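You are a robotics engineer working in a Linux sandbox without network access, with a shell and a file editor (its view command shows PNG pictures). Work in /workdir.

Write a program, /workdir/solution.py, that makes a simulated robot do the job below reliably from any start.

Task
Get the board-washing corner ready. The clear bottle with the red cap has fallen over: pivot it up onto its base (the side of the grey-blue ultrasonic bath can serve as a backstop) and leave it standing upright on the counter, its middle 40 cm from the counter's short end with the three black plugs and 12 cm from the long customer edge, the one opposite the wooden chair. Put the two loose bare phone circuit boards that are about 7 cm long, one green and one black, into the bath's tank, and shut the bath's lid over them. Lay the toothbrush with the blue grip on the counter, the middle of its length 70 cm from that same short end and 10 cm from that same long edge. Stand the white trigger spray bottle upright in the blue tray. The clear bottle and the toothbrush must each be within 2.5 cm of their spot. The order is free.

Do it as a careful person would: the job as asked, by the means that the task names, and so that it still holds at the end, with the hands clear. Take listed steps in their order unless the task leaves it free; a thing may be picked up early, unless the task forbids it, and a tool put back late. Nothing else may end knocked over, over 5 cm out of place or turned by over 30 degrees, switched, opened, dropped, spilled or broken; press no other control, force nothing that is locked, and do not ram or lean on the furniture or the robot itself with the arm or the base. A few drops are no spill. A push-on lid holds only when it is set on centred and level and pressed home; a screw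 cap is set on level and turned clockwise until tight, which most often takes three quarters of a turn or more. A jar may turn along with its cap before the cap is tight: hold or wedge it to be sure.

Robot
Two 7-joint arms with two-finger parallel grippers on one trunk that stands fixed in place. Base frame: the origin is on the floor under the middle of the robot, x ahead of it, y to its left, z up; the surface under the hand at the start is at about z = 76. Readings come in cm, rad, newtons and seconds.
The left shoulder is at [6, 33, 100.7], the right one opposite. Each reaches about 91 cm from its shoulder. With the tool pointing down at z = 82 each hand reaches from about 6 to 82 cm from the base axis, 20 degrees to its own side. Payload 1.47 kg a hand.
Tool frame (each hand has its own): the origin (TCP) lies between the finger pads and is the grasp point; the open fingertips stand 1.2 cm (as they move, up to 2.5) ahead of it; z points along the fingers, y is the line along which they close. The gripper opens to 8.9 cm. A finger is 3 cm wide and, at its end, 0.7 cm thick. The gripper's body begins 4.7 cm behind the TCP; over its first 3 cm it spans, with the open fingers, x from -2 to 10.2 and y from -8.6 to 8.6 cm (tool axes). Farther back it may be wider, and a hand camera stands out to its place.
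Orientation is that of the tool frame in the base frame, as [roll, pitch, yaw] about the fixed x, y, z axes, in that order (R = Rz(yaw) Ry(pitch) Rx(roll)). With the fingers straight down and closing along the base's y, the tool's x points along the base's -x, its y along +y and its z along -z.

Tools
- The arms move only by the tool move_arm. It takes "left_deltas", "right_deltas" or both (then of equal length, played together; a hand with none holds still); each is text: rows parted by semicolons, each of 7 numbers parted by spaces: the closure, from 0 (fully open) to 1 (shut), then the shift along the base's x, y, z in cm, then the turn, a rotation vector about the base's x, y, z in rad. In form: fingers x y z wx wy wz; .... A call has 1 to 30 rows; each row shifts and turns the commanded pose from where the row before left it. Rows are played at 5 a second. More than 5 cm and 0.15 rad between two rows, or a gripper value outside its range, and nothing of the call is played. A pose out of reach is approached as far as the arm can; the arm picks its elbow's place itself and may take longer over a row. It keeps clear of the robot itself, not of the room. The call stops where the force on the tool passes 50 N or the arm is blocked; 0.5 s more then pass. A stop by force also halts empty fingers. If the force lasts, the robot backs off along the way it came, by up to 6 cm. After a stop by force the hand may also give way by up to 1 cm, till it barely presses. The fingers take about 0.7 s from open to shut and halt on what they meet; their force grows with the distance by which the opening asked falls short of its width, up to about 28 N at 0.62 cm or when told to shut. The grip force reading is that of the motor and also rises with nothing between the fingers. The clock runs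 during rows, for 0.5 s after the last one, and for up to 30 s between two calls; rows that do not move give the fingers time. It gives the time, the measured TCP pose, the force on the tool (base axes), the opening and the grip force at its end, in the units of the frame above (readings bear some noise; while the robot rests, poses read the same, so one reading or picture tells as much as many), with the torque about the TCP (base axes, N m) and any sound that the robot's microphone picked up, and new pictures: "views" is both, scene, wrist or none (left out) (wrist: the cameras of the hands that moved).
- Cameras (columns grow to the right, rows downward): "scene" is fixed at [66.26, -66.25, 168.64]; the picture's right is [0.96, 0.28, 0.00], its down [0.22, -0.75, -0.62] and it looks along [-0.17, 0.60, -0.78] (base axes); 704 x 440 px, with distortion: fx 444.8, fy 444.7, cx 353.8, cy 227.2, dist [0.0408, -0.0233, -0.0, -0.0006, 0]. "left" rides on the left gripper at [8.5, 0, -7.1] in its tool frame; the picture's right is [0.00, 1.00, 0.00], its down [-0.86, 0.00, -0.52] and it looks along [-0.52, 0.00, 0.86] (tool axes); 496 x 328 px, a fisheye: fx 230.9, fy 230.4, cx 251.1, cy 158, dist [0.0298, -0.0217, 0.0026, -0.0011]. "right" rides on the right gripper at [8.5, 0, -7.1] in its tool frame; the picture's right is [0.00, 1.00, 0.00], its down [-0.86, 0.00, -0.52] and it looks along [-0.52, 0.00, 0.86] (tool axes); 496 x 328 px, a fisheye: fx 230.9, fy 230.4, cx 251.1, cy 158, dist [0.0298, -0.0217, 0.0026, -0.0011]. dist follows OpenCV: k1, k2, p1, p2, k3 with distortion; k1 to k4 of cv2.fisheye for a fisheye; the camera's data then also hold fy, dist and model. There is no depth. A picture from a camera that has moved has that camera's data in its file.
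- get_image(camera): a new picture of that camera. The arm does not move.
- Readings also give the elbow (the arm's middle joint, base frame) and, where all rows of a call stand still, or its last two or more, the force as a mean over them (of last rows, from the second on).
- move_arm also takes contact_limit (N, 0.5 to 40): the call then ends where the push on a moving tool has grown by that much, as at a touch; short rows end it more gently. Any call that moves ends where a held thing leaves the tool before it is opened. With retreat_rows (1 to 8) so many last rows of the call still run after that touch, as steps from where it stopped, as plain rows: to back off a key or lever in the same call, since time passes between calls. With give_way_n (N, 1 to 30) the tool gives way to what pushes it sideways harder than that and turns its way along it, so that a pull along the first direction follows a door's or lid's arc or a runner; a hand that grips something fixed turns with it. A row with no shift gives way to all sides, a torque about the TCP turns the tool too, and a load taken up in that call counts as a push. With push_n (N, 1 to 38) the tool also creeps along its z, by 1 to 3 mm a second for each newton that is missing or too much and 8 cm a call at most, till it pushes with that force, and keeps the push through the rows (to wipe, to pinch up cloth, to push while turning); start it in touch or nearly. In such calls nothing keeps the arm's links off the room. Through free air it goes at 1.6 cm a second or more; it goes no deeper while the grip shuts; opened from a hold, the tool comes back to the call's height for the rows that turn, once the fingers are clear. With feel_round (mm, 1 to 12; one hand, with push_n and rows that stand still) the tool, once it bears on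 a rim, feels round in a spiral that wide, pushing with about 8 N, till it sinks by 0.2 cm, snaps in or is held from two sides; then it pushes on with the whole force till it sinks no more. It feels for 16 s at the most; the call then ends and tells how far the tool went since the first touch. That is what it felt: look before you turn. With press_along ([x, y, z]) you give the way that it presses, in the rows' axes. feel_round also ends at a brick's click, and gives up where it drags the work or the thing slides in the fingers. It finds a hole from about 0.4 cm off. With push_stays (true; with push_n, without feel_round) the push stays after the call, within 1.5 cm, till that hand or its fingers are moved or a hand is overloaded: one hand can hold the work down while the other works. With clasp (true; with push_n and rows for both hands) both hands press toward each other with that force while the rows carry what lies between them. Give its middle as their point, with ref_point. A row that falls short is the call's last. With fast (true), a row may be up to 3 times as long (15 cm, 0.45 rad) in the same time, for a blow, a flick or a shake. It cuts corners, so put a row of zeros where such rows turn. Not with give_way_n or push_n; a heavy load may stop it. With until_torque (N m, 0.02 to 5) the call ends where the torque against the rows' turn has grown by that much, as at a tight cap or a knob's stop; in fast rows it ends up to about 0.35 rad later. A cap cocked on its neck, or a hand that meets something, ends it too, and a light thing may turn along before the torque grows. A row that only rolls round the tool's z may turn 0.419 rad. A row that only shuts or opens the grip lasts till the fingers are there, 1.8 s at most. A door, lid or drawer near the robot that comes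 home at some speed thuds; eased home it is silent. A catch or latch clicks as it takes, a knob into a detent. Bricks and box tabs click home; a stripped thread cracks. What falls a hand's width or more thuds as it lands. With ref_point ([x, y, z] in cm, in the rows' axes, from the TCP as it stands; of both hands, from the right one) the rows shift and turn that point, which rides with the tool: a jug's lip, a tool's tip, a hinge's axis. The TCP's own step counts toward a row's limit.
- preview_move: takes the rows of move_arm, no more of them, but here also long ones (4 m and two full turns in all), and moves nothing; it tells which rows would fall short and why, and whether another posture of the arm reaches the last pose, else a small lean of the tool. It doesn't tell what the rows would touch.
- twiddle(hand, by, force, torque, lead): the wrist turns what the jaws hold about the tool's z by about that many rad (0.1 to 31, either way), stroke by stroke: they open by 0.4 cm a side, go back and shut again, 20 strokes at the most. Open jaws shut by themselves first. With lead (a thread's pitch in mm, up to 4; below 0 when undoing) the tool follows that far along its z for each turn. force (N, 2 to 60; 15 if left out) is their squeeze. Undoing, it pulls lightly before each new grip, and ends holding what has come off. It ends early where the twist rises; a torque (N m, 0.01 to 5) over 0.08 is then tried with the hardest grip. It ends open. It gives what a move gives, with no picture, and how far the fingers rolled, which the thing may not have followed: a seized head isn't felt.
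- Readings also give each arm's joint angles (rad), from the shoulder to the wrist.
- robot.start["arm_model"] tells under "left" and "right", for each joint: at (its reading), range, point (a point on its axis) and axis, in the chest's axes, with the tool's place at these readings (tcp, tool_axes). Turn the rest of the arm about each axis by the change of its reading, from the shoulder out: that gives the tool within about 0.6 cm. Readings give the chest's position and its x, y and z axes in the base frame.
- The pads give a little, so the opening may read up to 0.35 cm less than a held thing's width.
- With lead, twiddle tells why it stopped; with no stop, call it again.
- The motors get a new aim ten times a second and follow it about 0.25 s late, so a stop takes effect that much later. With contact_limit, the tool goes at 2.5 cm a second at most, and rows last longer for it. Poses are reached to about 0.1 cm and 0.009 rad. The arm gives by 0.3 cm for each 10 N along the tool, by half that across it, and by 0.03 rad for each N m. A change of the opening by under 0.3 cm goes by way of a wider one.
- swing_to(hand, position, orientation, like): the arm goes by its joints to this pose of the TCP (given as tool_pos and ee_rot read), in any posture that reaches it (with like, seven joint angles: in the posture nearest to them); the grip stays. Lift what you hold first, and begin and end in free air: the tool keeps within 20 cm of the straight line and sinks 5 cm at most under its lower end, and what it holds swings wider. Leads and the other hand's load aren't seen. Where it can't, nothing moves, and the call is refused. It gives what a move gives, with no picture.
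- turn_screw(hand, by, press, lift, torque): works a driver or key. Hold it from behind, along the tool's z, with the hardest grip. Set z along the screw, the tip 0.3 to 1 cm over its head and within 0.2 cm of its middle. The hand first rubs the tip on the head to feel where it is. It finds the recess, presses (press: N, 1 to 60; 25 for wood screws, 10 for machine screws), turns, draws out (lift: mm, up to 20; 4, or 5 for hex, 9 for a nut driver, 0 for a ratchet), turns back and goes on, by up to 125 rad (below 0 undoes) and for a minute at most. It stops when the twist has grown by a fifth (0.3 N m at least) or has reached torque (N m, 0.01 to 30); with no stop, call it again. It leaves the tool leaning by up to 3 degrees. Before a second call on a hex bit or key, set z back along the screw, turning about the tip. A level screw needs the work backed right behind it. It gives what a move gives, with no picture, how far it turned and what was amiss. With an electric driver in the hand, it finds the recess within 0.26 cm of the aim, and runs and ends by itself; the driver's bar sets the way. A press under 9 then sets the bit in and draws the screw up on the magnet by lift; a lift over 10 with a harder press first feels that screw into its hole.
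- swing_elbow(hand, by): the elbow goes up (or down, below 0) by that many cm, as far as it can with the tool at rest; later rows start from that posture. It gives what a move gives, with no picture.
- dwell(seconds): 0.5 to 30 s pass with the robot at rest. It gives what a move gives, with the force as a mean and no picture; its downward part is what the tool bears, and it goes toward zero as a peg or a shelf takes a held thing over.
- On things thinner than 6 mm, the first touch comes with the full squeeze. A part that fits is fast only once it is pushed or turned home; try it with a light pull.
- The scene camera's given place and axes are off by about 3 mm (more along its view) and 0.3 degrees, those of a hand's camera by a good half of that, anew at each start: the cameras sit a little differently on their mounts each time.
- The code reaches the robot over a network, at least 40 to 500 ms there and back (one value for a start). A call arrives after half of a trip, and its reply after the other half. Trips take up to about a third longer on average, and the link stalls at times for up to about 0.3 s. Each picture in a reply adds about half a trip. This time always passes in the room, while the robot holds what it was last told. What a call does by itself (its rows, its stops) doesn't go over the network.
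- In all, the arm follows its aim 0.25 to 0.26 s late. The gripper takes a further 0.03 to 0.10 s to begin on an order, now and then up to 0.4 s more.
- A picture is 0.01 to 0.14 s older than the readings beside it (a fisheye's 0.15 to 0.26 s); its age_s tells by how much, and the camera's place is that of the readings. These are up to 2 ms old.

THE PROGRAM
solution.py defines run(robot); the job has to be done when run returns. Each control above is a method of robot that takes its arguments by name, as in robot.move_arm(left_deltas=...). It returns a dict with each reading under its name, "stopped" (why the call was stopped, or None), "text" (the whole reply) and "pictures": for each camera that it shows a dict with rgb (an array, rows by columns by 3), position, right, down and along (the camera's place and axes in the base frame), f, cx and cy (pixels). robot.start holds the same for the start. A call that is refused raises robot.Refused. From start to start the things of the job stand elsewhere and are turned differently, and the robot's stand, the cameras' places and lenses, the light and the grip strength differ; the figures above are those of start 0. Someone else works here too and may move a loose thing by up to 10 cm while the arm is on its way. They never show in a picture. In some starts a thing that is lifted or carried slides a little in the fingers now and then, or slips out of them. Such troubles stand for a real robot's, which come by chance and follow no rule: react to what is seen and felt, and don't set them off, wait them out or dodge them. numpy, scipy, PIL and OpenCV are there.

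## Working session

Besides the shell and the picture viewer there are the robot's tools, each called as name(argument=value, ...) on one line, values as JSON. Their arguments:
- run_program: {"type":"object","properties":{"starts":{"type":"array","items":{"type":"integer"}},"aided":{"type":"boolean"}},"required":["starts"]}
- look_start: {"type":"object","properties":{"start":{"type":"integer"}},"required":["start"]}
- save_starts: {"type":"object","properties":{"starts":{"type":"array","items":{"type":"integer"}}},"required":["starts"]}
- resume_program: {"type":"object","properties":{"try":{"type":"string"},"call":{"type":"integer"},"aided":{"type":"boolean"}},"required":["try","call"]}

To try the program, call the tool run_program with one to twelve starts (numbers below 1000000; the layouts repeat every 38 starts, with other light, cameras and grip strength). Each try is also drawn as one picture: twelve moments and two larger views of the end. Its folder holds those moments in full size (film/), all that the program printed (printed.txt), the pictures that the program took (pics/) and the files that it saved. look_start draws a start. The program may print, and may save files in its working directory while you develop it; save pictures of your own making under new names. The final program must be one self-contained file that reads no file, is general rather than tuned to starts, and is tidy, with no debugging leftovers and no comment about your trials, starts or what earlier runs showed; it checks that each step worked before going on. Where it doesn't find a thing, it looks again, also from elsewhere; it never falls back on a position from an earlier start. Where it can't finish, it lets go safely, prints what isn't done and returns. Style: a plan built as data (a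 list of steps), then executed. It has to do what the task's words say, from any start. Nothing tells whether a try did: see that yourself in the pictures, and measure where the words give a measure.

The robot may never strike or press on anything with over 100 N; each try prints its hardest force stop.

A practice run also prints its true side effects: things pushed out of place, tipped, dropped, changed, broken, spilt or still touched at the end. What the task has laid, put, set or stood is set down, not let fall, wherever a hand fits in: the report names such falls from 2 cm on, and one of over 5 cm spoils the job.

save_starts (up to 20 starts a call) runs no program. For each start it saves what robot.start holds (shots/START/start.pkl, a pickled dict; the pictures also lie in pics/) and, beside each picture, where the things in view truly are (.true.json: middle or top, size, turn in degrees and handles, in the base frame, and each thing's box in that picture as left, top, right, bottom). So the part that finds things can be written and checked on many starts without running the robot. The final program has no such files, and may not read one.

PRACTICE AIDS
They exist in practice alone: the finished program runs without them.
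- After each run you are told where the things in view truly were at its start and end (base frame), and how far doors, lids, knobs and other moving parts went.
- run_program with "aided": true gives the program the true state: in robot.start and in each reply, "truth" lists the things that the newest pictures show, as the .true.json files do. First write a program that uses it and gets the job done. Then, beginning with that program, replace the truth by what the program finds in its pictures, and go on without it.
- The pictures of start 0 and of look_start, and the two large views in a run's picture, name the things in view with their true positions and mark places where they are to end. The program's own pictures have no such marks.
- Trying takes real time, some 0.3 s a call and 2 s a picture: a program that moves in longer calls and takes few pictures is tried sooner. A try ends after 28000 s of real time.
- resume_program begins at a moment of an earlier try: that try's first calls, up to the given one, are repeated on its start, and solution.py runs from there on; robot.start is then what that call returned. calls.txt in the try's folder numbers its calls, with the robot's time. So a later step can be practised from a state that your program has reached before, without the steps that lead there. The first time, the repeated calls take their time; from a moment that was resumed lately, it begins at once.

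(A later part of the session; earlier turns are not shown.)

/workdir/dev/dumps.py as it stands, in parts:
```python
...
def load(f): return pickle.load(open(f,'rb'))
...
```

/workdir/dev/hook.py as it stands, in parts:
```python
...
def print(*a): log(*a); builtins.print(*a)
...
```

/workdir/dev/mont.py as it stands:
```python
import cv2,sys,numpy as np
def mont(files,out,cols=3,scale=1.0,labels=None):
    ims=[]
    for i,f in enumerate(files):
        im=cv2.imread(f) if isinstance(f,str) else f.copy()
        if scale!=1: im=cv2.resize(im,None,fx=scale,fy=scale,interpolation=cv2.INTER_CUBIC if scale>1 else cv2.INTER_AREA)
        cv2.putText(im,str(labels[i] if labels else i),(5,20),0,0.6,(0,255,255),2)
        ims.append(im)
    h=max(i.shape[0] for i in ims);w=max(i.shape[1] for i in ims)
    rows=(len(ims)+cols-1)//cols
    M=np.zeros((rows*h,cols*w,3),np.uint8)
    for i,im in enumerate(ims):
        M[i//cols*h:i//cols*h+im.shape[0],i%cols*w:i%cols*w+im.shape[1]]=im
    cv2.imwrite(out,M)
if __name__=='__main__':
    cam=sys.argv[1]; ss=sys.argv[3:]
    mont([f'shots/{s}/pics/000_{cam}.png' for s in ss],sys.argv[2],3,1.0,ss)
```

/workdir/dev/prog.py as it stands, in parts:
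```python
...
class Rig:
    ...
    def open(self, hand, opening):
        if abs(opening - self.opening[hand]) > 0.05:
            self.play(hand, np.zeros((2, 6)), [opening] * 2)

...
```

```bash
cd /workdir && grep -v '^    #' runs/013_start0/log.txt | cut -c1-170 | head -230
```

```text
      [look 0]
== find the counter and the bath (real 0 s)
      counter m0.19 sh1.00 d0.86 err spots [-0.2 -0.6] [-0.2 -0.6]
      detect bath m0.09 sh0.60 d1.90 [68.4 20.  76. ] 0 err [-0.1  0.   0. ] 0 stale 2.6s
      detect bottle m0.25 sh1.00 d0.77 [61.95 18.3  79.2 ] -179 err [-0.2 -0.1  0.3] 1 0.9s
      detect tray m0.22 sh1.00 d0.89 [ 56.8 -12.3  76. ] 90 err [-0.2 -0.3  0. ] 0 0.4s
      detect sprayer m0.17 sh0.91 d1.34 [ 43.24 -42.76  76.  ] 58 err [-0.52  0.67  0.  ] 3 1.7s
      detect brush m0.04 sh1.00 d1.24 [ 72.29 -15.44  76.  ] 82 err [-0.21 -0.44  0.  ] -0 2.0s
      detect green board m0.30 sh1.00 d0.94 [43.96 38.92 76.  ] -21 err [-0.34 -0.28  0.  ] 0 1.4s
      detect black board None 1.8s
      [look 1]
      track counter m0.27 sh1.00 d0.85 [35.4 51.6 76. ] 0 err spots [ 0.4 -0.4] [ 0.4 -0.4] 1.8s
      track bath m0.09 sh0.76 d1.08 [68.7 20.1 76. ] 1 err [0.2 0.1 0. ] 1 stale 0.4s
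      track bottle m0.28 sh1.00 d0.80 [62.35 17.89 79.2 ] 179 err [0.2  0.11 0.3 ] -1 0.2s
      track tray kept [ 56.8 -12.3  76. ] 90 err [-0.2 -0.3  0. ] 0 stale 0.0s
      track sprayer m0.17 sh0.91 d1.34 [ 43.24 -42.76  76.  ] 58 err [-0.52  0.67  0.  ] 3 0.2s
      track brush kept [ 72.29 -15.44  76.  ] 82 err [-0.21 -0.44  0.  ] -0 0.4s
      track green board m0.30 sh1.00 d0.78 [44.36 39.08 76.  ] -21 err [ 0.06 -0.12  0.  ] 0 0.3s
      detect black board None 1.3s
      [look 2]
      track counter kept [35.4 51.6 76. ] 0 err spots [ 0.4 -0.4] [ 0.4 -0.4] 0.2s
      track bath m0.10 sh1.00 d1.06 [68.5 20.5 76. ] 1 err [0.  0.5 0. ] 1 stale 0.4s
      track bottle kept [62.35 17.89 79.2 ] 179  0.0s
      track tray m0.23 sh1.00 d0.76 [ 56.95 -11.7   76.  ] 90 err [-0.05  0.3   0.  ] 0 0.1s
      track sprayer m0.16 sh0.91 d1.34 [ 43.24 -42.76  76.  ] 58 err [-0.52  0.67  0.  ] 3 0.3s
      track brush m0.09 sh1.00 d0.84 [ 72.49 -14.74  76.  ] 82 err [-0.01  0.26  0.  ] -0 0.4s
      track green board kept [44.36 39.08 76.  ] -21 err [ 0.06 -0.12  0.  ] 0 0.0s
      detect black board None 1.3s
      [look 3]
      track counter m0.27 sh1.00 d2.28 [35.  53.6 76. ] 0 err spots [0.  1.6] [0.  1.6] 1.6s
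      track bottle kept [62.35 17.89 79.2 ] 179  0.0s
      track tray kept [ 56.95 -11.7   76.  ] 90 err [-0.05  0.3   0.  ] 0 stale 0.0s
      track sprayer m0.20 sh0.72 d0.65 [ 43.48 -43.08  76.  ] 56 err [-0.28  0.35  0.  ] 1 0.3s
      track brush kept [ 72.49 -14.74  76.  ] 82 err [-0.01  0.26  0.  ] -0 0.0s
      detect black board None 0.8s
== put the green board into the tank if it lies free (real 77 s)
      [look 4]
      track bottle kept [62.35 17.89 79.2 ] 179 err [0.2  0.11 0.3 ] -1 0.0s
      track tray kept [ 56.95 -11.7   76.  ] 90 err [-0.05  0.3   0.  ] 0 stale 0.0s
      track sprayer kept [ 43.48 -43.08  76.  ] 56 err [-0.28  0.35  0.  ] 1 0.0s
      track brush kept [ 72.49 -14.74  76.  ] 82 err [-0.01  0.26  0.  ] -0 0.0s
      track green board m0.25 sh1.00 d0.46 [44.28 39.32 76.  ] -22 err [-0.02  0.12  0.  ] -1 0.3s
      detect black board None 1.2s
      [look 5]
      track bath m0.12 sh1.00 d0.51 [68.7 20.  76. ] 1 err [0.2 0.  0. ] 1 stale 0.5s
      track bottle kept [62.35 17.89 79.2 ] 179  0.0s
      track tray kept [ 56.95 -11.7   76.  ] 90 err [-0.05  0.3   0.  ] 0 stale 0.0s
      track sprayer kept [ 43.48 -43.08  76.  ] 56 err [-0.28  0.35  0.  ] 1 0.0s
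      track brush kept [ 72.49 -14.74  76.  ] 82 err [-0.01  0.26  0.  ] -0 0.1s
      detect black board None 0.8s
      [look 6]
      track bath m0.12 sh1.00 d0.51 [68.7 20.  76. ] 1 err [0.2 0.  0. ] 1 stale 0.5s
      track bottle kept [62.35 17.89 79.2 ] 179  0.0s
      track tray kept [ 56.95 -11.7   76.  ] 90 err [-0.05  0.3   0.  ] 0 stale 0.0s
      track sprayer kept [ 43.48 -43.08  76.  ] 56 err [-0.28  0.35  0.  ] 1 0.0s
      track brush kept [ 72.49 -14.74  76.  ] 82 err [-0.01  0.26  0.  ] -0 0.0s
      detect black board None 0.7s
== put the black board into the tank if it lies free (real 152 s)
put the black board into the tank if it lies free: the black board is not in sight yet
== pivot the bottle up onto its base (real 152 s)
      [look 7]
      track bottle m0.27 sh1.00 d0.46 [61.85 18.3  79.2 ] -179 err [-0.3 -0.1  0.3] 1 0.2s
      track tray kept [ 56.95 -11.7   76.  ] 90 err [-0.05  0.3   0.  ] 0 0.0s
      track sprayer kept [ 43.48 -43.08  76.  ] 56 err [-0.28  0.35  0.  ] 1 0.0s
      track brush kept [ 72.49 -14.74  76.  ] 82 err [-0.01  0.26  0.  ] -0 0.0s
      detect black board None 1.4s
      [look 8]
      track bottle m0.27 sh1.00 d0.50 [61.75 18.2  79.2 ] 180 err [-0.4  0.   0.3] 0 0.2s
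      track tray kept [ 56.95 -11.7   76.  ] 90 err [-0.05  0.3   0.  ] 0 0.0s
      track sprayer kept [ 43.48 -43.08  76.  ] 56 err [-0.28  0.35  0.  ] 1 0.0s
      track brush kept [ 72.49 -14.74  76.  ] 82 err [-0.01  0.26  0.  ] -0 0.0s
      detect black board None 1.5s
      [look 9]
      track bath kept [68.7 20.  76. ] 1 err [0.2 0.  0. ] 1 stale 0.4s
      track bottle m0.02 sh1.00 d0.42 [50.03 23.09 76.  ] 0 err [-0.07 -0.51  0.  ] 0 0.0s
      track tray kept [ 56.95 -11.7   76.  ] 90 err [-0.05  0.3   0.  ] 0 stale 0.0s
      track sprayer kept [ 43.48 -43.08  76.  ] 56 err [-0.28  0.35  0.  ] 1 0.0s
      track brush kept [ 72.49 -14.74  76.  ] 82 err [-0.01  0.26  0.  ] -0 0.4s
      detect black board m0.20 sh1.00 d2.31 [57.52 21.36 76.  ] -14 err [0.22 1.16 0.  ] -1 0.9s
== stand the bottle clear of the boards (real 257 s)
      [look 10]
      track bottle m0.08 sh1.00 d0.45 [50.27 23.45 76.  ] 0 err [ 0.17 -0.15  0.  ] 0 0.0s
      track tray kept [ 56.95 -11.7   76.  ] 90 err [-0.05  0.3   0.  ] 0 stale 0.0s
      track sprayer kept [ 43.48 -43.08  76.  ] 56 err [-0.28  0.35  0.  ] 1 0.0s
      track brush kept [ 72.49 -14.74  76.  ] 82 err [-0.01  0.26  0.  ] -0 0.0s
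      track black board m0.16 sh0.92 d0.67 [57.2  20.24 76.  ] -15 err [-0.1   0.04  0.  ] -2 0.3s
      [look 11]
      track tray kept [ 56.95 -11.7   76.  ] 90 err [-0.05  0.3   0.  ] 0 0.0s
      track sprayer kept [ 43.48 -43.08  76.  ] 56 err [-0.28  0.35  0.  ] 1 0.0s
      track brush kept [ 72.49 -14.74  76.  ] 82 err [-0.01  0.26  0.  ] -0 0.0s
      track black board kept [57.2  20.24 76.  ] -15 err [-0.1   0.04  0.  ] -2 0.0s
      [look 12]
      track bottle m0.10 sh1.00 d0.43 [41.02 13.54 76.  ] 0 err [ 0.22 -0.16  0.  ] 0 0.0s
      track tray kept [ 56.95 -11.7   76.  ] 90 err [-0.05  0.3   0.  ] 0 0.0s
      track sprayer kept [ 43.48 -43.08  76.  ] 56 err [-0.28  0.35  0.  ] 1 0.0s
      track brush kept [ 72.49 -14.74  76.  ] 82 err [-0.01  0.26  0.  ] -0 0.0s
      track black board kept [57.2  20.24 76.  ] -15 err [-0.1   0.04  0.  ] -2 0.0s
== put the black board into the tank (real 302 s)
      [look 13]
      track bath kept [68.7 20.  76. ] 1 err [0.2 0.  0. ] 1 stale 0.1s
      track tray kept [ 56.95 -11.7   76.  ] 90 err [-0.05  0.3   0.  ] 0 stale 0.0s
      track sprayer kept [ 43.48 -43.08  76.  ] 56 err [-0.28  0.35  0.  ] 1 0.0s
      track brush kept [ 72.49 -14.74  76.  ] 82 err [-0.01  0.26  0.  ] -0 0.0s
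      track black board m0.23 sh1.00 d0.46 [57.28 20.16 76.  ] -14 err [-0.02 -0.04  0.  ] -1 0.3s
      [look 14]
      track bottle kept [41.02 13.54 76.  ] 0 err [ 0.22 -0.16  0.  ] 0 0.0s
      track tray kept [ 56.95 -11.7   76.  ] 90 err [-0.05  0.3   0.  ] 0 stale 0.0s
      track sprayer kept [ 43.48 -43.08  76.  ] 56 err [-0.28  0.35  0.  ] 1 0.0s
      track brush kept [ 72.49 -14.74  76.  ] 82 err [-0.01  0.26  0.  ] -0 0.0s
      [look 15]
      track bottle kept [41.02 13.54 76.  ] 0 err [ 0.22 -0.16  0.  ] 0 0.0s
      track tray kept [ 56.95 -11.7   76.  ] 90 err [-0.05  0.3   0.  ] 0 stale 0.0s
      track sprayer kept [ 43.48 -43.08  76.  ] 56 err [-0.28  0.35  0.  ] 1 0.0s
      track brush kept [ 72.49 -14.74  76.  ] 82 err [-0.01  0.26  0.  ] -0 0.0s
      track black board m0.23 sh1.00 d0.43 [53.08 33.51 76.  ] -60 err [-0.02 -0.19  0.  ] -2 0.4s
== put the black board into the tank (real 353 s)
      [look 16]
      track bottle kept [41.02 13.54 76.  ] 0 err [ 0.22 -0.16  0.  ] 0 0.0s
      track tray kept [ 56.95 -11.7   76.  ] 90 err [-0.05  0.3   0.  ] 0 stale 0.0s
      track sprayer kept [ 43.48 -43.08  76.  ] 56 err [-0.28  0.35  0.  ] 1 0.0s
      track brush kept [ 72.49 -14.74  76.  ] 82 err [-0.01  0.26  0.  ] -0 0.0s
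      track black board m0.20 sh1.00 d0.46 [52.76 33.59 76.  ] -58 err [-0.34 -0.11  0.  ] -0 0.3s
      [look 17]
      track bath m0.12 sh1.00 d0.51 [68.7 20.  76. ] 1 err [0.2 0.  0. ] 1 stale 0.4s
      track bottle kept [41.02 13.54 76.  ] 0 err [ 0.22 -0.16  0.  ] 0 0.0s
      track tray kept [ 56.95 -11.7   76.  ] 90 err [-0.05  0.3   0.  ] 0 stale 0.0s
      track sprayer kept [ 43.48 -43.08  76.  ] 56 err [-0.28  0.35  0.  ] 1 0.0s
      track brush kept [ 72.49 -14.74  76.  ] 82 err [-0.01  0.26  0.  ] -0 0.0s
      [look 18]
      track bath m0.13 sh1.00 d0.52 [68.7 20.  76. ] 1 err [0.2 0.  0. ] 1 stale 0.5s
      track bottle kept [41.02 13.54 76.  ] 0 err [ 0.22 -0.16  0.  ] 0 0.0s
      track tray kept [ 56.95 -11.7   76.  ] 90 err [-0.05  0.3   0.  ] 0 stale 0.0s
      track sprayer kept [ 43.48 -43.08  76.  ] 56 err [-0.28  0.35  0.  ] 1 0.0s
      track brush kept [ 72.49 -14.74  76.  ] 82 err [-0.01  0.26  0.  ] -0 0.1s
== stand the bottle on its spot (real 449 s)
      [look 19]
      track bottle m0.10 sh1.00 d0.45 [40.9  13.54 76.  ] 0 err [ 0.1  -0.16  0.  ] 0 0.0s
      track tray kept [ 56.95 -11.7   76.  ] 90 err [-0.05  0.3   0.  ] 0 0.0s
      track sprayer kept [ 43.48 -43.08  76.  ] 56 err [-0.28  0.35  0.  ] 1 0.0s
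      track brush kept [ 72.49 -14.74  76.  ] 82 err [-0.01  0.26  0.  ] -0 0.0s
      [look 20]
      track tray m0.21 sh1.00 d0.80 [ 56.8 -11.7  76. ] 89 err [-0.2  0.3  0. ] -1 0.1s
      track sprayer kept [ 43.48 -43.08  76.  ] 56 err [-0.28  0.35  0.  ] 1 0.0s
      track brush kept [ 72.49 -14.74  76.  ] 82 err [-0.01  0.26  0.  ] -0 0.0s
      [look 21]
      track bottle m0.09 sh1.00 d0.42 [47.2  13.61 76.  ] 0 err [ 0.2  -0.09  0.  ] 0 0.0s
      track tray m0.22 sh1.00 d0.83 [ 56.8  -11.85  76.  ] 90 err [-0.2   0.15  0.  ] 0 0.1s
      track sprayer kept [ 43.48 -43.08  76.  ] 56 err [-0.28  0.35  0.  ] 1 0.0s
      track brush kept [ 72.49 -14.74  76.  ] 82 err [-0.01  0.26  0.  ] -0 0.0s
== shut the lid (real 489 s)
      [look 22]
      track bath m0.13 sh1.00 d0.53 [68.7 20.  76. ] 1 err [0.2 0.  0. ] 1 stale 0.4s
      track bottle kept [47.2  13.61 76.  ] 0 err [ 0.2  -0.09  0.  ] 0 0.0s
      track tray kept [ 56.8  -11.85  76.  ] 90 err [-0.2   0.15  0.  ] 0 stale 0.0s
      track sprayer kept [ 43.48 -43.08  76.  ] 56 err [-0.28  0.35  0.  ] 1 0.0s
      track brush kept [ 72.49 -14.74  76.  ] 82 err [-0.01  0.26  0.  ] -0 0.0s
      [look 23]
      track bottle kept [47.2  13.61 76.  ] 0 err [ 0.2  -0.09  0.  ] 0 0.0s
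      track tray kept [ 56.8  -11.85  76.  ] 90 err [-0.2   0.15  0.  ] 0 stale 0.0s
      track sprayer kept [ 43.48 -43.08  76.  ] 56 err [-0.28  0.35  0.  ] 1 0.0s
      track brush kept [ 72.49 -14.74  76.  ] 82 err [-0.01  0.26  0.  ] -0 0.0s
== lay the toothbrush on its spot (real 523 s)
      [look 24]
      track bottle kept [47.2  13.61 76.  ] 0 err [ 0.2  -0.09  0.  ] 0 0.0s
      track tray m0.24 sh1.00 d0.60 [ 56.65 -12.    76.  ] 90 err [-0.35  0.    0.  ] 0 0.1s
      track sprayer kept [ 43.48 -43.08  76.  ] 56 err [-0.28  0.35  0.  ] 1 0.0s
      track brush m0.10 sh0.97 d0.49 [ 72.26 -15.13  76.  ] 82 err [-0.24 -0.13  0.  ] 0 0.4s
      [look 25]
      track bottle kept [47.2  13.61 76.  ] 0 err [ 0.2  -0.09  0.  ] 0 0.0s
      track tray m0.21 sh0.74 d0.57 [ 57.1 -12.3  76. ] 89 err [ 0.1 -0.3  0. ] -1 0.1s
      track sprayer kept [ 43.48 -43.08  76.  ] 56 err [-0.28  0.35  0.  ] 1 0.0s
lay the toothbrush on its spot: the right arm stopped in row 2 (right hand): the held thing left the tool; the commanded pose is now the measured one
== lay the toothbrush on its spot (real 572 s)
      [look 26]
      track bottle kept [47.2  13.61 76.  ] 0 err [ 0.2  -0.09  0.  ] 0 0.0s
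      track tray kept [ 57.1 -12.3  76. ] 89 err [ 0.1 -0.3  0. ] -1 0.0s
      track sprayer kept [ 43.48 -43.08  76.  ] 56 err [-0.28  0.35  0.  ] 1 0.0s
      detect brush m0.08 sh1.00 d0.77 [ 41.43 -15.14  76.  ] 81 err [0.03 0.56 0.  ] 0 1.4s
      [look 27]
      track bottle kept [47.2  13.61 76.  ] 0 err [ 0.2  -0.09  0.  ] 0 0.0s
      track tray m0.23 sh0.87 d0.62 [ 56.95 -12.15  76.  ] 90 err [-0.05 -0.15  0.  ] 0 0.1s
      track sprayer kept [ 43.48 -43.08  76.  ] 56 err [-0.28  0.35  0.  ] 1 0.0s
      track brush m0.09 sh1.00 d0.49 [ 41.13 -15.64  76.  ] 81 err [-0.27  0.06  0.  ] 0 0.4s
      [look 28]
      track bottle kept [47.2  13.61 76.  ] 0 err [ 0.2  -0.09  0.  ] 0 0.0s
      track tray m0.23 sh0.96 d0.54 [ 56.95 -12.15  76.  ] 89 err [-0.05 -0.15  0.  ] -1 0.1s
      track sprayer kept [ 43.48 -43.08  76.  ] 56 err [-0.28  0.35  0.  ] 1 0.0s
      [look 29]
      track bottle kept [47.2  13.61 76.  ] 0 err [ 0.2  -0.09  0.  ] 0 0.0s
      track tray m0.21 sh0.99 d0.53 [ 56.95 -12.15  76.  ] 91 err [-0.05 -0.15  0.  ] 1 0.1s
      track sprayer kept [ 43.48 -43.08  76.  ] 56 err [-0.28  0.35  0.  ] 1 0.0s
      track brush m0.14 sh0.93 d0.47 [ 44.99 -16.44  76.  ] 100 err [-0.21 -0.14  0.  ] 0 0.4s
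== stand the spray bottle in the tray (real 630 s)
      [look 30]
      track bottle kept [47.2  13.61 76.  ] 0 err [ 0.2  -0.09  0.  ] 0 0.0s
      track tray kept [ 56.95 -12.15  76.  ] 91 err [-0.05 -0.15  0.  ] 1 0.0s
      track sprayer kept [ 43.48 -43.08  76.  ] 56 err [-0.28  0.35  0.  ] 1 0.0s
      track brush kept [ 44.99 -16.44  76.  ] 100 err [-0.21 -0.14  0.  ] 0 0.0s
      [look 31]
      track bottle kept [47.2  13.61 76.  ] 0 err [ 0.2  -0.09  0.  ] 0 0.0s
      track tray kept [ 56.95 -12.15  76.  ] 91 err [-0.05 -0.15  0.  ] 1 stale 0.0s
      track sprayer m0.17 sh1.00 d0.58 [ 43.48 -43.16  76.  ] 58 err [-0.28  0.27  0.  ] 3 0.3s
      track brush kept [ 44.99 -16.44  76.  ] 100 err [-0.21 -0.14  0.  ] 0 0.0s
      [look 32]
      track bottle kept [47.2  13.61 76.  ] 0 err [ 0.2  -0.09  0.  ] 0 0.0s
      track tray kept [ 56.95 -12.15  76.  ] 91 err [-0.05 -0.15  0.  ] 1 stale 0.0s
      track sprayer kept [ 43.48 -43.16  76.  ] 58 err [-0.28  0.27  0.  ] 3 0.0s
      track brush kept [ 44.99 -16.44  76.  ] 100 err [-0.21 -0.14  0.  ] 0 0.0s
      [look 33]
      track brush kept [ 44.99 -16.44  76.  ] 100 err [-0.21 -0.14  0.  ] 0 0.0s
      [look 34]
      track tray kept [ 56.95 -12.15  76.  ] 91 err [-0.05 -0.15  0.  ] 1 0.0s
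      track sprayer kept [ 56.89 -12.26  76.34] 91 err [-0.11  0.19  0.34] -0 0.3s
      track brush kept [ 44.99 -16.44  76.  ] 100 err [-0.21 -0.14  0.  ] 0 0.0s
== inspect the work (real 696 s)
      [look 35]
      track bottle kept [47.2  13.61 76.  ] 0 err [ 0.2  -0.09  0.  ] 0 0.0s
      track tray kept [ 56.95 -12.15  76.  ] 91 err [-0.05 -0.15  0.  ] 1 0.0s
      track sprayer m0.21 sh0.83 d0.67 [ 57.21 -12.58  76.  ] 90 err [ 0.21 -0.13  0.  ] -1 0.4s
      track brush kept [ 44.99 -16.44  76.  ] 100 err [-0.21 -0.14  0.  ] 0 0.1s
== draw the arms back (real 706 s)
All steps are done.
```

View /workdir/runs/013_start10/film.png

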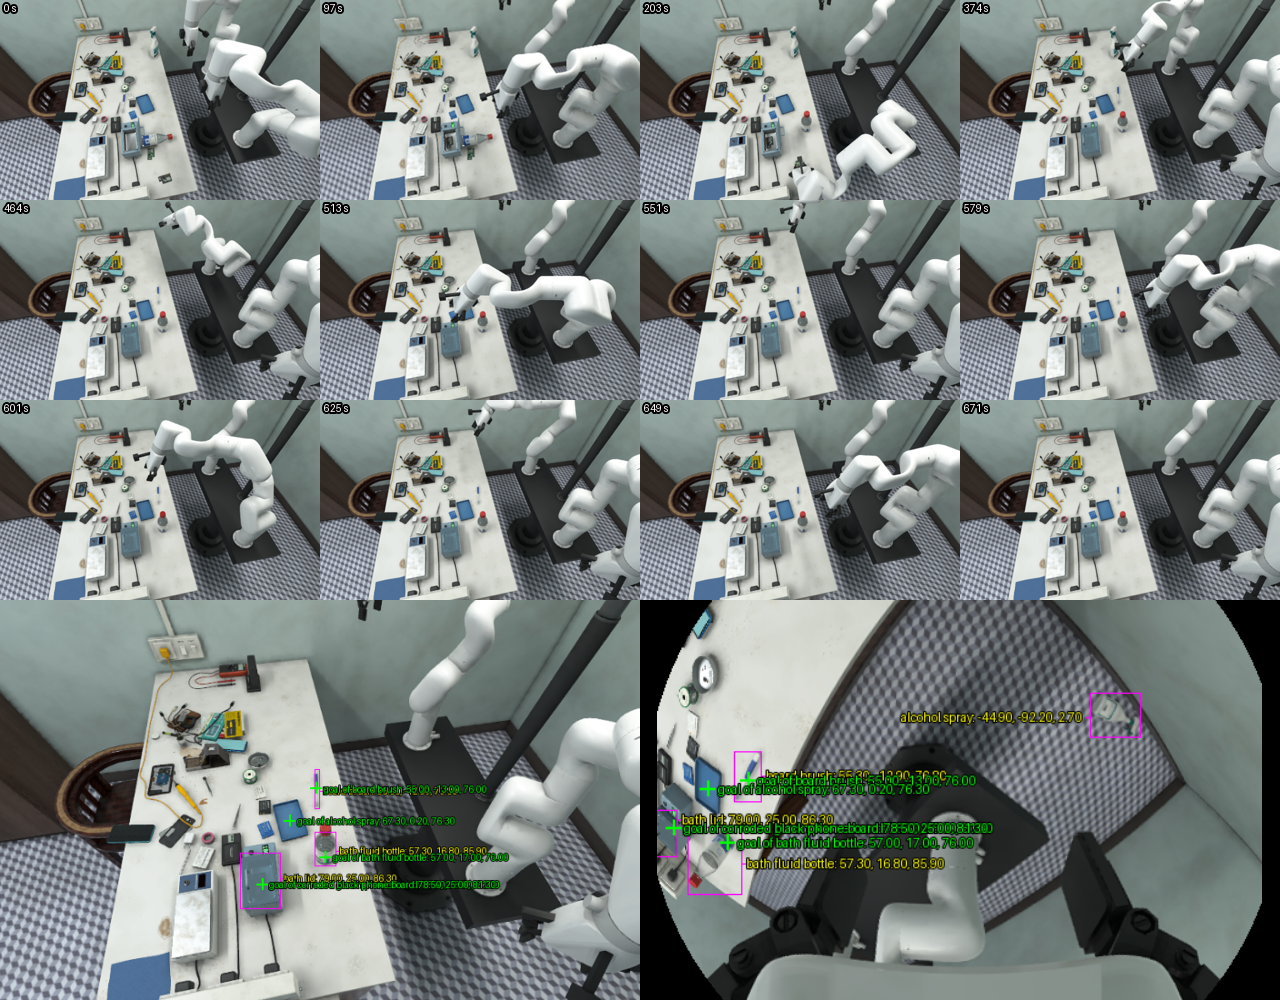

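```bash
cd /workdir && awk '/== stand the spray/{f=1} f' runs/013_start10/log.txt | cut -c1-230 | grep -v 'track brush\|track bottle' | head -75; grep 'counter' runs/013_start10/log.txt
```

```text
== stand the spray bottle in the tray (real 598 s)
    #148 mo r t367 [54.59, -15.05, 113.73] F [0.5, -0.1, 0.2] q [-0.5 -0.   0.7  1.7  0.3  1.3 -1.3] w 3.25 lim   
    #149 sw r t370 [50.86, -6.58, 113.94] F [-0.5, -0.2, -0.2] q [ 0.5 -0.1  0.1  1.7 -0.2  1.2  0.7] w 3.25 lim   
    #150 mo r t372 [50.87, -6.6, 113.99] F [-0.11, 0.16, 0.08] q [ 0.5 -0.1  0.1  1.7 -0.2  1.2  0.6] w 8.88 lim   
    #151 mo r t373 [53.51, -4.99, 114.1] F [0.5, -0.9, 0.5] q [ 0.5 -0.1  0.1  1.9 -0.4  0.9  0.8] w 8.88 lim   
    #152 mo r t374 [53.5, -5.0, 114.09] F [-0.09, -0.15, -0.23] q [ 0.5 -0.1  0.1  1.9 -0.4  0.9  0.8] w 8.88 lim   
      [look 27]
      track tray kept [66.87 -4.98 76.  ] 102 err [0.17 0.22 0.  ] 0 0.0s
    #153 mo r t378 [43.68, -45.65, 113.9] F [-0.4, 0.0, 0.5] q [ 0.1 -0.6  0.   2.4 -1.   1.2  1.6] w 8.88 lim   
    #154 mo r t379 [43.69, -45.61, 113.89] F [0.0, -0.01, -0.01] q [ 0.1 -0.6  0.   2.4 -1.   1.2  1.6] w 8.88 lim   
      [look 28]
      track tray kept [66.87 -4.98 76.  ] 102 err [0.17 0.22 0.  ] 0 stale 0.0s
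      track sprayer m0.15 sh1.00 d0.68 [ 50.65 -61.88  76.  ] -118 err [ 0.39 -0.5   0.  ] 4 0.4s
      detect brush None 1.3s
    #155 mo r t383 [43.7, -45.6, 113.9] F [0.02, -0.03, -0.1] q [ 0.1 -0.6  0.   2.4 -1.   1.2  1.6] w 6.4 lim   
    #156 mo r t387 [48.31, -66.05, 109.7] F [-0.1, 0.0, -0.6] q [-0.4  0.5 -0.8  1.2  0.8  1.9  1.1] w 6.4 lim   
    #157 mo r t388 [48.31, -66.03, 109.72] F [0.01, 0.0, -0.35] q [-0.4  0.5 -0.8  1.2  0.8  1.9  1.1] w 6.4 lim   
      [look 29]
      track tray kept [66.87 -4.98 76.  ] 102 err [0.17 0.22 0.  ] 0 stale 0.0s
      track sprayer None 0.3s
      detect sprayer None 1.2s
      detect brush None 1.5s
    #158 mo r t393 [47.02, -65.04, 114.15] F [0.2, 0.0, -0.4] q [-0.2  0.4 -0.8  1.2  0.6  1.8  1.1] w 6.4 lim   
    #159 sw r t396 [35.53, -53.75, 114.0] F [0.0, 0.2, -0.7] q [-1.7 -1.   0.6  2.3  0.8  1.4 -0.8] w 6.4 lim   
    #160 mo r t397 [35.47, -53.77, 114.0] F [0.02, -0.04, 0.01] q [-1.7 -1.   0.6  2.3  0.8  1.4 -0.8] w 8.89 lim   
    #161 mo r t399 [35.46, -53.71, 114.02] F [1.1, 0.4, 0.2] q [-1.5 -1.3  0.5  2.7  1.2  1.1 -1. ] w 8.89 lim   
    #162 mo r t400 [35.48, -53.7, 114.04] F [-0.18, 0.06, 0.16] q [-1.5 -1.3  0.5  2.7  1.2  1.1 -1. ] w 8.89 lim   
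      [look 30]
      track tray kept [66.87 -4.98 76.  ] 102 err [0.17 0.22 0.  ] 0 stale 0.0s
      track sprayer m0.12 sh1.00 d0.67 [ 50.81 -61.56  76.  ] -120 err [ 0.55 -0.18  0.  ] 2 0.3s
      detect brush None 1.4s
    #163 mo r t405 [35.48, -53.7, 114.04] F [-0.06, -0.06, 0.08] q [-1.5 -1.3  0.5  2.7  1.2  1.1 -1. ] w 6.38 lim   
    #164 mo r t408 [48.52, -65.61, 109.78] F [0.1, 0.5, -0.8] q [-1.4  0.4  0.7  1.3  0.3  1.6 -1.8] w 6.38 lim   
    #165 mo r t409 [48.5, -65.6, 109.77] F [-0.01, -0.13, -0.41] q [-1.4  0.4  0.7  1.3  0.3  1.6 -1.8] w 6.38 lim   
      [look 31]
      track tray kept [66.87 -4.98 76.  ] 102 err [0.17 0.22 0.  ] 0 stale 0.0s
      track sprayer kept [ 50.81 -61.56  76.  ] -120 err [ 0.55 -0.18  0.  ] 2 0.0s
      detect brush None 1.0s
    #166 preview every row is in reach
    #167 mo r t412 [48.53, -65.39, 109.68] F [-0.4, -0.2, -0.3] q [-1.4  0.4  0.7  1.3  0.3  1.6 -1.8] w 6.38 lim   
    #168 mo r t416 [50.86, -61.51, 101.77] F [-0.2, -1.0, -0.2] q [-1.4  0.3  0.7  1.6  0.3  1.4 -1.8] w 6.38 lim 3  
    #169 mo r t419 [50.81, -61.5, 101.88] F [-0.85, 0.21, 1.38] q [-1.4  0.3  0.7  1.6  0.3  1.4 -1.8] w 2.41 lim   
    #170 mo r t421 [50.87, -61.58, 105.05] F [0.4, 0.5, -8.4] q [-1.4  0.3  0.7  1.6  0.3  1.4 -1.8] w 2.41 lim   
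    #171 mo r t427 [66.7, -5.06, 104.9] F [-0.7, -1.8, 0.1] q [-0.2  0.7  0.8  1.1 -0.   1.3 -1.2] w 2.41 lim   
    #172 mo r t429 [66.67, -5.01, 104.9] F [-0.52, -1.05, -0.29] q [-0.2  0.7  0.8  1.1 -0.   1.3 -1.2] w 2.41 lim   
    #173 mo r t430 [66.72, -5.06, 104.9] F [-0.63, -1.2, 0.34] q [-0.2  0.7  0.8  1.1 -0.   1.3 -1.2] w 2.41 lim   
      [look 32]
    #174 mo r t432 [66.72, -4.84, 104.85] F [-0.8, -0.1, 0.1] q [-0.2  0.7  0.8  1.1 -0.   1.3 -1.2] w 2.41 lim 3.5 TOUCH 
    #175 mo r t439 [58.0, -36.62, 105.19] F [0.2, -1.4, -0.6] q [-1.   0.1  0.8  1.8  0.4  1.3 -1.7] w 2.43 lim   
    #176 mo r t445 [50.9, -61.42, 105.11] F [-0.1, 1.6, -3.0] q [-1.3  0.3  0.6  1.6  0.3  1.4 -1.8] w 2.4 lim   
    #177 mo r t446 [50.95, -61.52, 105.1] F [0.7, -0.1, -2.1] q [-1.3  0.3  0.6  1.6  0.3  1.4 -1.8] w 2.4 lim 3.5 TOUCH 
    #178 mo r t447 [51.0, -61.51, 105.11] F [0.4, 0.1, -1.8] q [-1.3  0.3  0.6  1.6  0.3  1.4 -1.8] w 2.4 lim 1.5 TOUCH 
    #179 mo r t449 [50.9, -61.51, 105.11] F [-0.17, -0.12, -0.42] q [-1.3  0.3  0.6  1.6  0.3  1.4 -1.8] w 6.39 lim   
    #180 mo r t450 [50.86, -61.39, 110.09] F [0.0, -0.2, -0.1] q [-1.3  0.3  0.6  1.4  0.3  1.6 -1.7] w 6.39 lim   ['heard: thud, thud, thud, thud']
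stand the spray bottle in the tray: the sprayer met something before it was down
== stand the spray bottle in the tray (real 735 s)
    #181 mo r t452 [50.87, -61.43, 110.1] F [0.14, 0.01, 0.05] q [-1.3  0.3  0.6  1.4  0.3  1.6 -1.7] w 8.89 lim   
    #182 mo r t456 [53.84, -5.19, 113.77] F [-0.6, 0.7, 0.0] q [-1.2 -1.1  1.1  1.8  1.   1.2 -0.1] w 8.89 lim   
    #183 mo r t457 [53.84, -5.23, 113.78] F [-0.05, -0.03, -0.15] q [-1.2 -1.1  1.1  1.8  1.   1.2 -0.1] w 8.89 lim   
      [look 33]
      track tray m0.20 sh1.00 d0.80 [67.77 -0.03 76.  ] 96 err [ 0.47 -0.23  0.  ] 0 0.1s
      detect sprayer None 1.2s
    #184 mo r t463 [43.26, -45.86, 114.53] F [-0.4, -0.1, 0.1] q [-1.5 -1.5  0.9  2.4  0.8  1.   0.2] w 8.89 lim   
    #185 mo r t464 [43.28, -45.86, 114.55] F [0.15, 0.0, 0.12] q [-1.5 -1.5  0.9  2.4  0.8  1.   0.2] w 8.89 lim   
      [look 34]
      track tray kept [67.77 -0.03 76.  ] 96 err [ 0.47 -0.23  0.  ] 0 stale 0.0s
      detect sprayer None 1.2s
      detect brush None 1.2s
    #186 mo r t468 [53.06, -50.11, 114.04] F [-0.1, -0.5, -0.6] q [-1.9 -1.1  1.1  1.9  0.7  1.3  0.3] w 8.89 lim   
    #187 mo r t469 [53.04, -50.08, 114.04] F [-0.08, 0.02, -0.28] q [-1.9 -1.1  1.1  1.9  0.7  1.3  0.3] w 8.89 lim   
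      [look 35]
      track tray kept [67.77 -0.03 76.  ] 96 err [ 0.47 -0.23  0.  ] 0 stale 0.0s
      detect sprayer None 1.2s
      detect brush None 0.7s
    #188 mo r t475 [54.37, -42.67, 113.77] F [0.2, 0.7, -0.3] q [-1.6 -0.6  1.   1.9  0.7  1.3 -0.7] w 8.89 lim   
== find the counter and the bath (real 0 s)
      counter m0.24 sh1.00 d1.27 err spots [-0.43  0.01] [-0.63  0.02]
      track counter m0.26 sh1.00 d0.84 [45.4 57.4 76. ] 0 err spots [0.4 0.4] [0.4 0.4] 1.7s
      track counter kept [45.4 57.4 76. ] 0 err spots [0.4 0.4] [0.4 0.4] 0.3s
      track counter kept [45.4 57.4 76. ] 0 err spots [0.4 0.4] [0.4 0.4] 0.2s
```

```bash
cd /workdir && cat dev/dumps.py; ls runs/013_start10 runs/013_start10/film; python3 - <<'E'
import pickle
for n in (31,32,33):
    d=pickle.load(open(f'runs/013_start10/look{n}.pkl','rb'))
    print(n, d['pictures'].keys())
    for k,v in d['truth'].items(): print('  ',k,{a:b for a,b in v.items() if a not in('box',)})
E
```

```text
import pickle,glob,sys,os,cv2,numpy as np
sys.path.insert(0,'/workdir/dev')
from mont import mont
def load(f): return pickle.load(open(f,'rb'))
if __name__=='__main__':
    run=sys.argv[1]; cam=sys.argv[2]; out=sys.argv[3]
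    fs=sorted(glob.glob(f'/workdir/runs/{run}/look*.pkl'))
    if len(sys.argv)>4: fs=[fs[int(i)] for i in sys.argv[4].split(',')]
    ims=[];L=[]
    for f in fs:
        d=load(f)
        for k,p in d['pictures'].items():
            if (k=='scene')==(cam=='scene'): ims.append(p['rgb'][...,::-1].copy()); L.append(f[-6:-4]+' '+k[0]+' '+str(d['tag'])[:22])
    mont(ims,out,3 if cam=='scene' else 4,float(sys.argv[5]) if len(sys.argv)>5 else 1.0,L)
runs/013_start10:
calls.txt
film
film.png
log.txt
look00.pkl
look01.pkl
look02.pkl
look03.pkl
look04.pkl
look05.pkl
look06.pkl
look07.pkl
look08.pkl
look09.pkl
look10.pkl
look11.pkl
look12.pkl
look13.pkl
look14.pkl
look15.pkl
look16.pkl
look17.pkl
look18.pkl
look19.pkl
look20.pkl
look21.pkl
look22.pkl
look23.pkl
look24.pkl
look25.pkl
look26.pkl
look27.pkl
look28.pkl
look29.pkl
look30.pkl
look31.pkl
look32.pkl
look33.pkl
look34.pkl
look35.pkl
look36.pkl
look37.pkl
look38.pkl
look39.pkl
look40.pkl
look41.pkl
look42.pkl
look43.pkl
look44.pkl
look45.pkl
look46.pkl
look47.pkl
look48.pkl
look49.pkl
look50.pkl
look51.pkl
look52.pkl
look53.pkl
look54.pkl
look55.pkl
look56.pkl
look57.pkl
look58.pkl
look59.pkl
look60.pkl
look61.pkl
look62.pkl
look63.pkl
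look64.pkl
look65.pkl
look66.pkl
look67.pkl
look68.pkl
pics
printed.txt
solution.py

runs/013_start10/film:
00_0s.png
01_97s.png
02_203s.png
03_374s.png
04_464s.png
05_513s.png
06_551s.png
07_579s.png
08_601s.png
09_625s.png
10_649s.png
11_671s.png
31 dict_keys(['scene', 'right'])
   bath fluid bottle {'name': 'bath fluid bottle', 'centre': [57.3, 16.8, 85.9], 'size': [6.6, 6.6, 19.8], 'yaw': 3.0, 'tilt': 0, 'foot_top_z': [76.0, 95.8]}
   customer side_top {'name': 'customer side', 'top': [57.5, -23.0, 76.0], 'size': [140.0, 23.0], 'yaw': 90.0}
   bath lid {'name': 'bath lid', 'centre': [79.0, 25.0, 86.3], 'handles': [[82.1, 25.0, 88.3]], 'moves': 'turns', 'axis': [0.0, -1.0, 0.0], 'pivot': [73.3, 25.0, 86.1], 'now': -0.0, 'shut_open': [0.0, 100.0]}
   board brush {'name': 'board brush', 'centre': [55.3, -12.9, 76.8], 'size': [19.0, 1.5, 1.7], 'yaw': 82.0, 'tilt': 0, 'foot_top_z': [76.0, 77.7], 'handles': [[54.8, -16.6, 76.4]]}
   alcohol spray {'name': 'alcohol spray', 'centre': [50.5, -61.0, 89.5], 'size': [11.1, 5.8, 27.0], 'yaw': -122.0, 'tilt': 0, 'foot_top_z': [76.0, 103.0]}
   blue parts tray_top {'name': 'blue parts tray', 'top': [66.7, -5.2, 76.3], 'size': [15.0, 9.0], 'yaw': -78.0}
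   alcohol spray trigger {'name': 'alcohol spray trigger', 'centre': [52.4, -57.9, 98.5], 'handles': [[52.8, -57.3, 98.0]], 'moves': 'turns', 'axis': [-0.85, 0.53, 0.0], 'pivot': [52.2, -58.2, 100.8], 'now': -0.0, 'shut_open': [0.0, 20.0]}
   fume fan {'name': 'fume fan', 'centre': [75.5, -85.0, 82.2], 'size': [13.0, 7.0, 12.4], 'yaw': 90.0, 'tilt': 0, 'foot_top_z': [76.0, 88.4]}
32 dict_keys(['scene', 'right'])
   bath fluid bottle {'name': 'bath fluid bottle', 'centre': [57.3, 16.8, 85.9], 'size': [6.6, 6.6, 19.8], 'yaw': 3.0, 'tilt': 0, 'foot_top_z': [76.0, 95.8]}
   customer side_top {'name': 'customer side', 'top': [57.5, -23.0, 76.0], 'size': [140.0, 23.0], 'yaw': 90.0}
   ultrasonic tank_top {'name': 'ultrasonic tank', 'top': [78.5, 25.0, 81.3], 'size': [12.4, 7.0], 'yaw': 90.0}
   bath lid {'name': 'bath lid', 'centre': [79.0, 25.0, 86.3], 'handles': [[82.1, 25.0, 88.3]], 'moves': 'turns', 'axis': [0.0, -1.0, 0.0], 'pivot': [73.3, 25.0, 86.1], 'now': -0.0, 'shut_open': [0.0, 100.0]}
   board brush {'name': 'board brush', 'centre': [55.3, -12.9, 76.8], 'size': [19.0, 1.5, 1.7], 'yaw': 82.0, 'tilt': 0, 'foot_top_z': [76.0, 77.7], 'handles': [[54.8, -16.6, 76.4]]}
   alcohol spray {'name': 'alcohol spray', 'centre': [66.7, -10.0, 90.1], 'size': [11.1, 5.8, 27.0], 'yaw': -87.0, 'tilt': 14, 'foot_top_z': [75.6, 104.6]}
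   blue parts tray_top {'name': 'blue parts tray', 'top': [67.3, 0.2, 76.3], 'size': [15.0, 9.0], 'yaw': -84.0}
   lid {'name': 'lid', 'centre': [57.3, 16.8, 95.0], 'size': [3.5, 3.5, 2.2], 'yaw': 3.0, 'tilt': 0, 'foot_top_z': [93.9, 96.1]}
   blue parts tray {'name': 'blue parts tray', 'centre': [67.3, 0.2, 76.8], 'size': [16.0, 10.0, 1.6], 'yaw': -84.0, 'tilt': 0, 'foot_top_z': [76.0, 77.6]}
   black phone battery {'name': 'black phone battery', 'centre': [76.0, -7.5, 76.3], 'size': [6.3, 4.5, 0.6], 'yaw': 86.0, 'tilt': 0, 'foot_top_z': [76.0, 76.5]}
   blue phone battery {'name': 'blue phone battery', 'centre': [76.5, 2.5, 76.3], 'size': [6.3, 4.5, 0.6], 'yaw': 104.0, 'tilt': 0, 'foot_top_z': [76.0, 76.5]}
   white phone battery {'name': 'white phone battery', 'centre': [77.5, -15.0, 76.3], 'size': [6.3, 4.5, 0.6], 'yaw': 98.0, 'tilt': 0, 'foot_top_z': [76.0, 76.5]}
   bath start key {'name': 'bath start key', 'centre': [81.1, 14.3, 83.1], 'handles': [[81.1, 14.3, 83.3]], 'moves': 'slides', 'axis': [0.0, 0.0, -1.0], 'now': -0.0, 'shut_open': [0.0, 0.2]}
   steel tweezers {'name': 'steel tweezers', 'centre': [86.3, -4.8, 76.4], 'size': [11.8, 0.5, 0.9], 'yaw': 76.0, 'tilt': 1, 'foot_top_z': [75.9, 77.0]}
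   tweezer leg {'name': 'tweezer leg', 'centre': [86.7, -5.1, 76.4], 'moves': 'turns', 'axis': [0.0, 0.01, 1.0], 'pivot': [85.0, -10.6, 76.5], 'now': -0.0, 'shut_open': [0.0, 3.0]}
   solder reel {'name': 'solder reel', 'centre': [81.8, -22.5, 77.5], 'size': [5.4, 7.7, 3.0], 'yaw': 90.0, 'tilt': 0, 'foot_top_z': [76.0, 79.0]}
33 dict_keys(['scene', 'right'])
   bath fluid bottle {'name': 'bath fluid bottle', 'centre': [57.3, 16.8, 85.9], 'size': [6.6, 6.6, 19.8], 'yaw': 3.0, 'tilt': 0, 'foot_top_z': [76.0, 95.8]}
   customer side_top {'name': 'customer side', 'top': [57.5, -23.0, 76.0], 'size': [140.0, 23.0], 'yaw': 90.0}
   bath lid {'name': 'bath lid', 'centre': [79.0, 25.0, 86.3], 'handles': [[82.1, 25.0, 88.3]], 'moves': 'turns', 'axis': [0.0, -1.0, 0.0], 'pivot': [73.3, 25.0, 86.1], 'now': -0.0, 'shut_open': [0.0, 100.0]}
   board brush {'name': 'board brush', 'centre': [55.3, -12.9, 76.8], 'size': [19.0, 1.5, 1.7], 'yaw': 82.0, 'tilt': 0, 'foot_top_z': [76.0, 77.7], 'handles': [[54.8, -16.6, 76.4]]}
   blue parts tray_top {'name': 'blue parts tray', 'top': [67.3, 0.2, 76.3], 'size': [15.0, 9.0], 'yaw': -84.0}
   lid {'name': 'lid', 'centre': [57.3, 16.8, 95.0], 'size': [3.5, 3.5, 2.2], 'yaw': 3.0, 'tilt': 0, 'foot_top_z': [93.9, 96.1]}
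   blue parts tray {'name': 'blue parts tray', 'centre': [67.3, 0.2, 76.8], 'size': [16.0, 10.0, 1.6], 'yaw': -84.0, 'tilt': 0, 'foot_top_z': [76.0, 77.6]}
   black phone battery {'name': 'black phone battery', 'centre': [76.0, -7.5, 76.3], 'size': [6.3, 4.5, 0.6], 'yaw': 86.0, 'tilt': 0, 'foot_top_z': [76.0, 76.5]}
   blue phone battery {'name': 'blue phone battery', 'centre': [76.5, 2.5, 76.3], 'size': [6.3, 4.5, 0.6], 'yaw': 104.0, 'tilt': 0, 'foot_top_z': [76.0, 76.5]}
```

```bash
cd /workdir && python3 dev/dumps.py 013_start10 hand v/a.png 29,31,32,28 1.0 && python3 dev/dumps.py 013_start10 scene v/b.png 31,32 1.0; sed -n 168,182p runs/013_start10/calls.txt | cut -c1-400
```

```text
168 416.5 s move_arm
169 419.1 s move_arm
170 420.8 s move_arm
171 427.4 s move_arm
172 429.0 s move_arm
173 430.0 s move_arm
174 431.8 s move_arm
175 439.2 s move_arm
176 445.1 s move_arm
177 446.2 s move_arm
178 447.2 s move_arm
179 448.7 s move_arm
180 450.3 s move_arm
181 451.7 s move_arm
182 456.4 s move_arm
```

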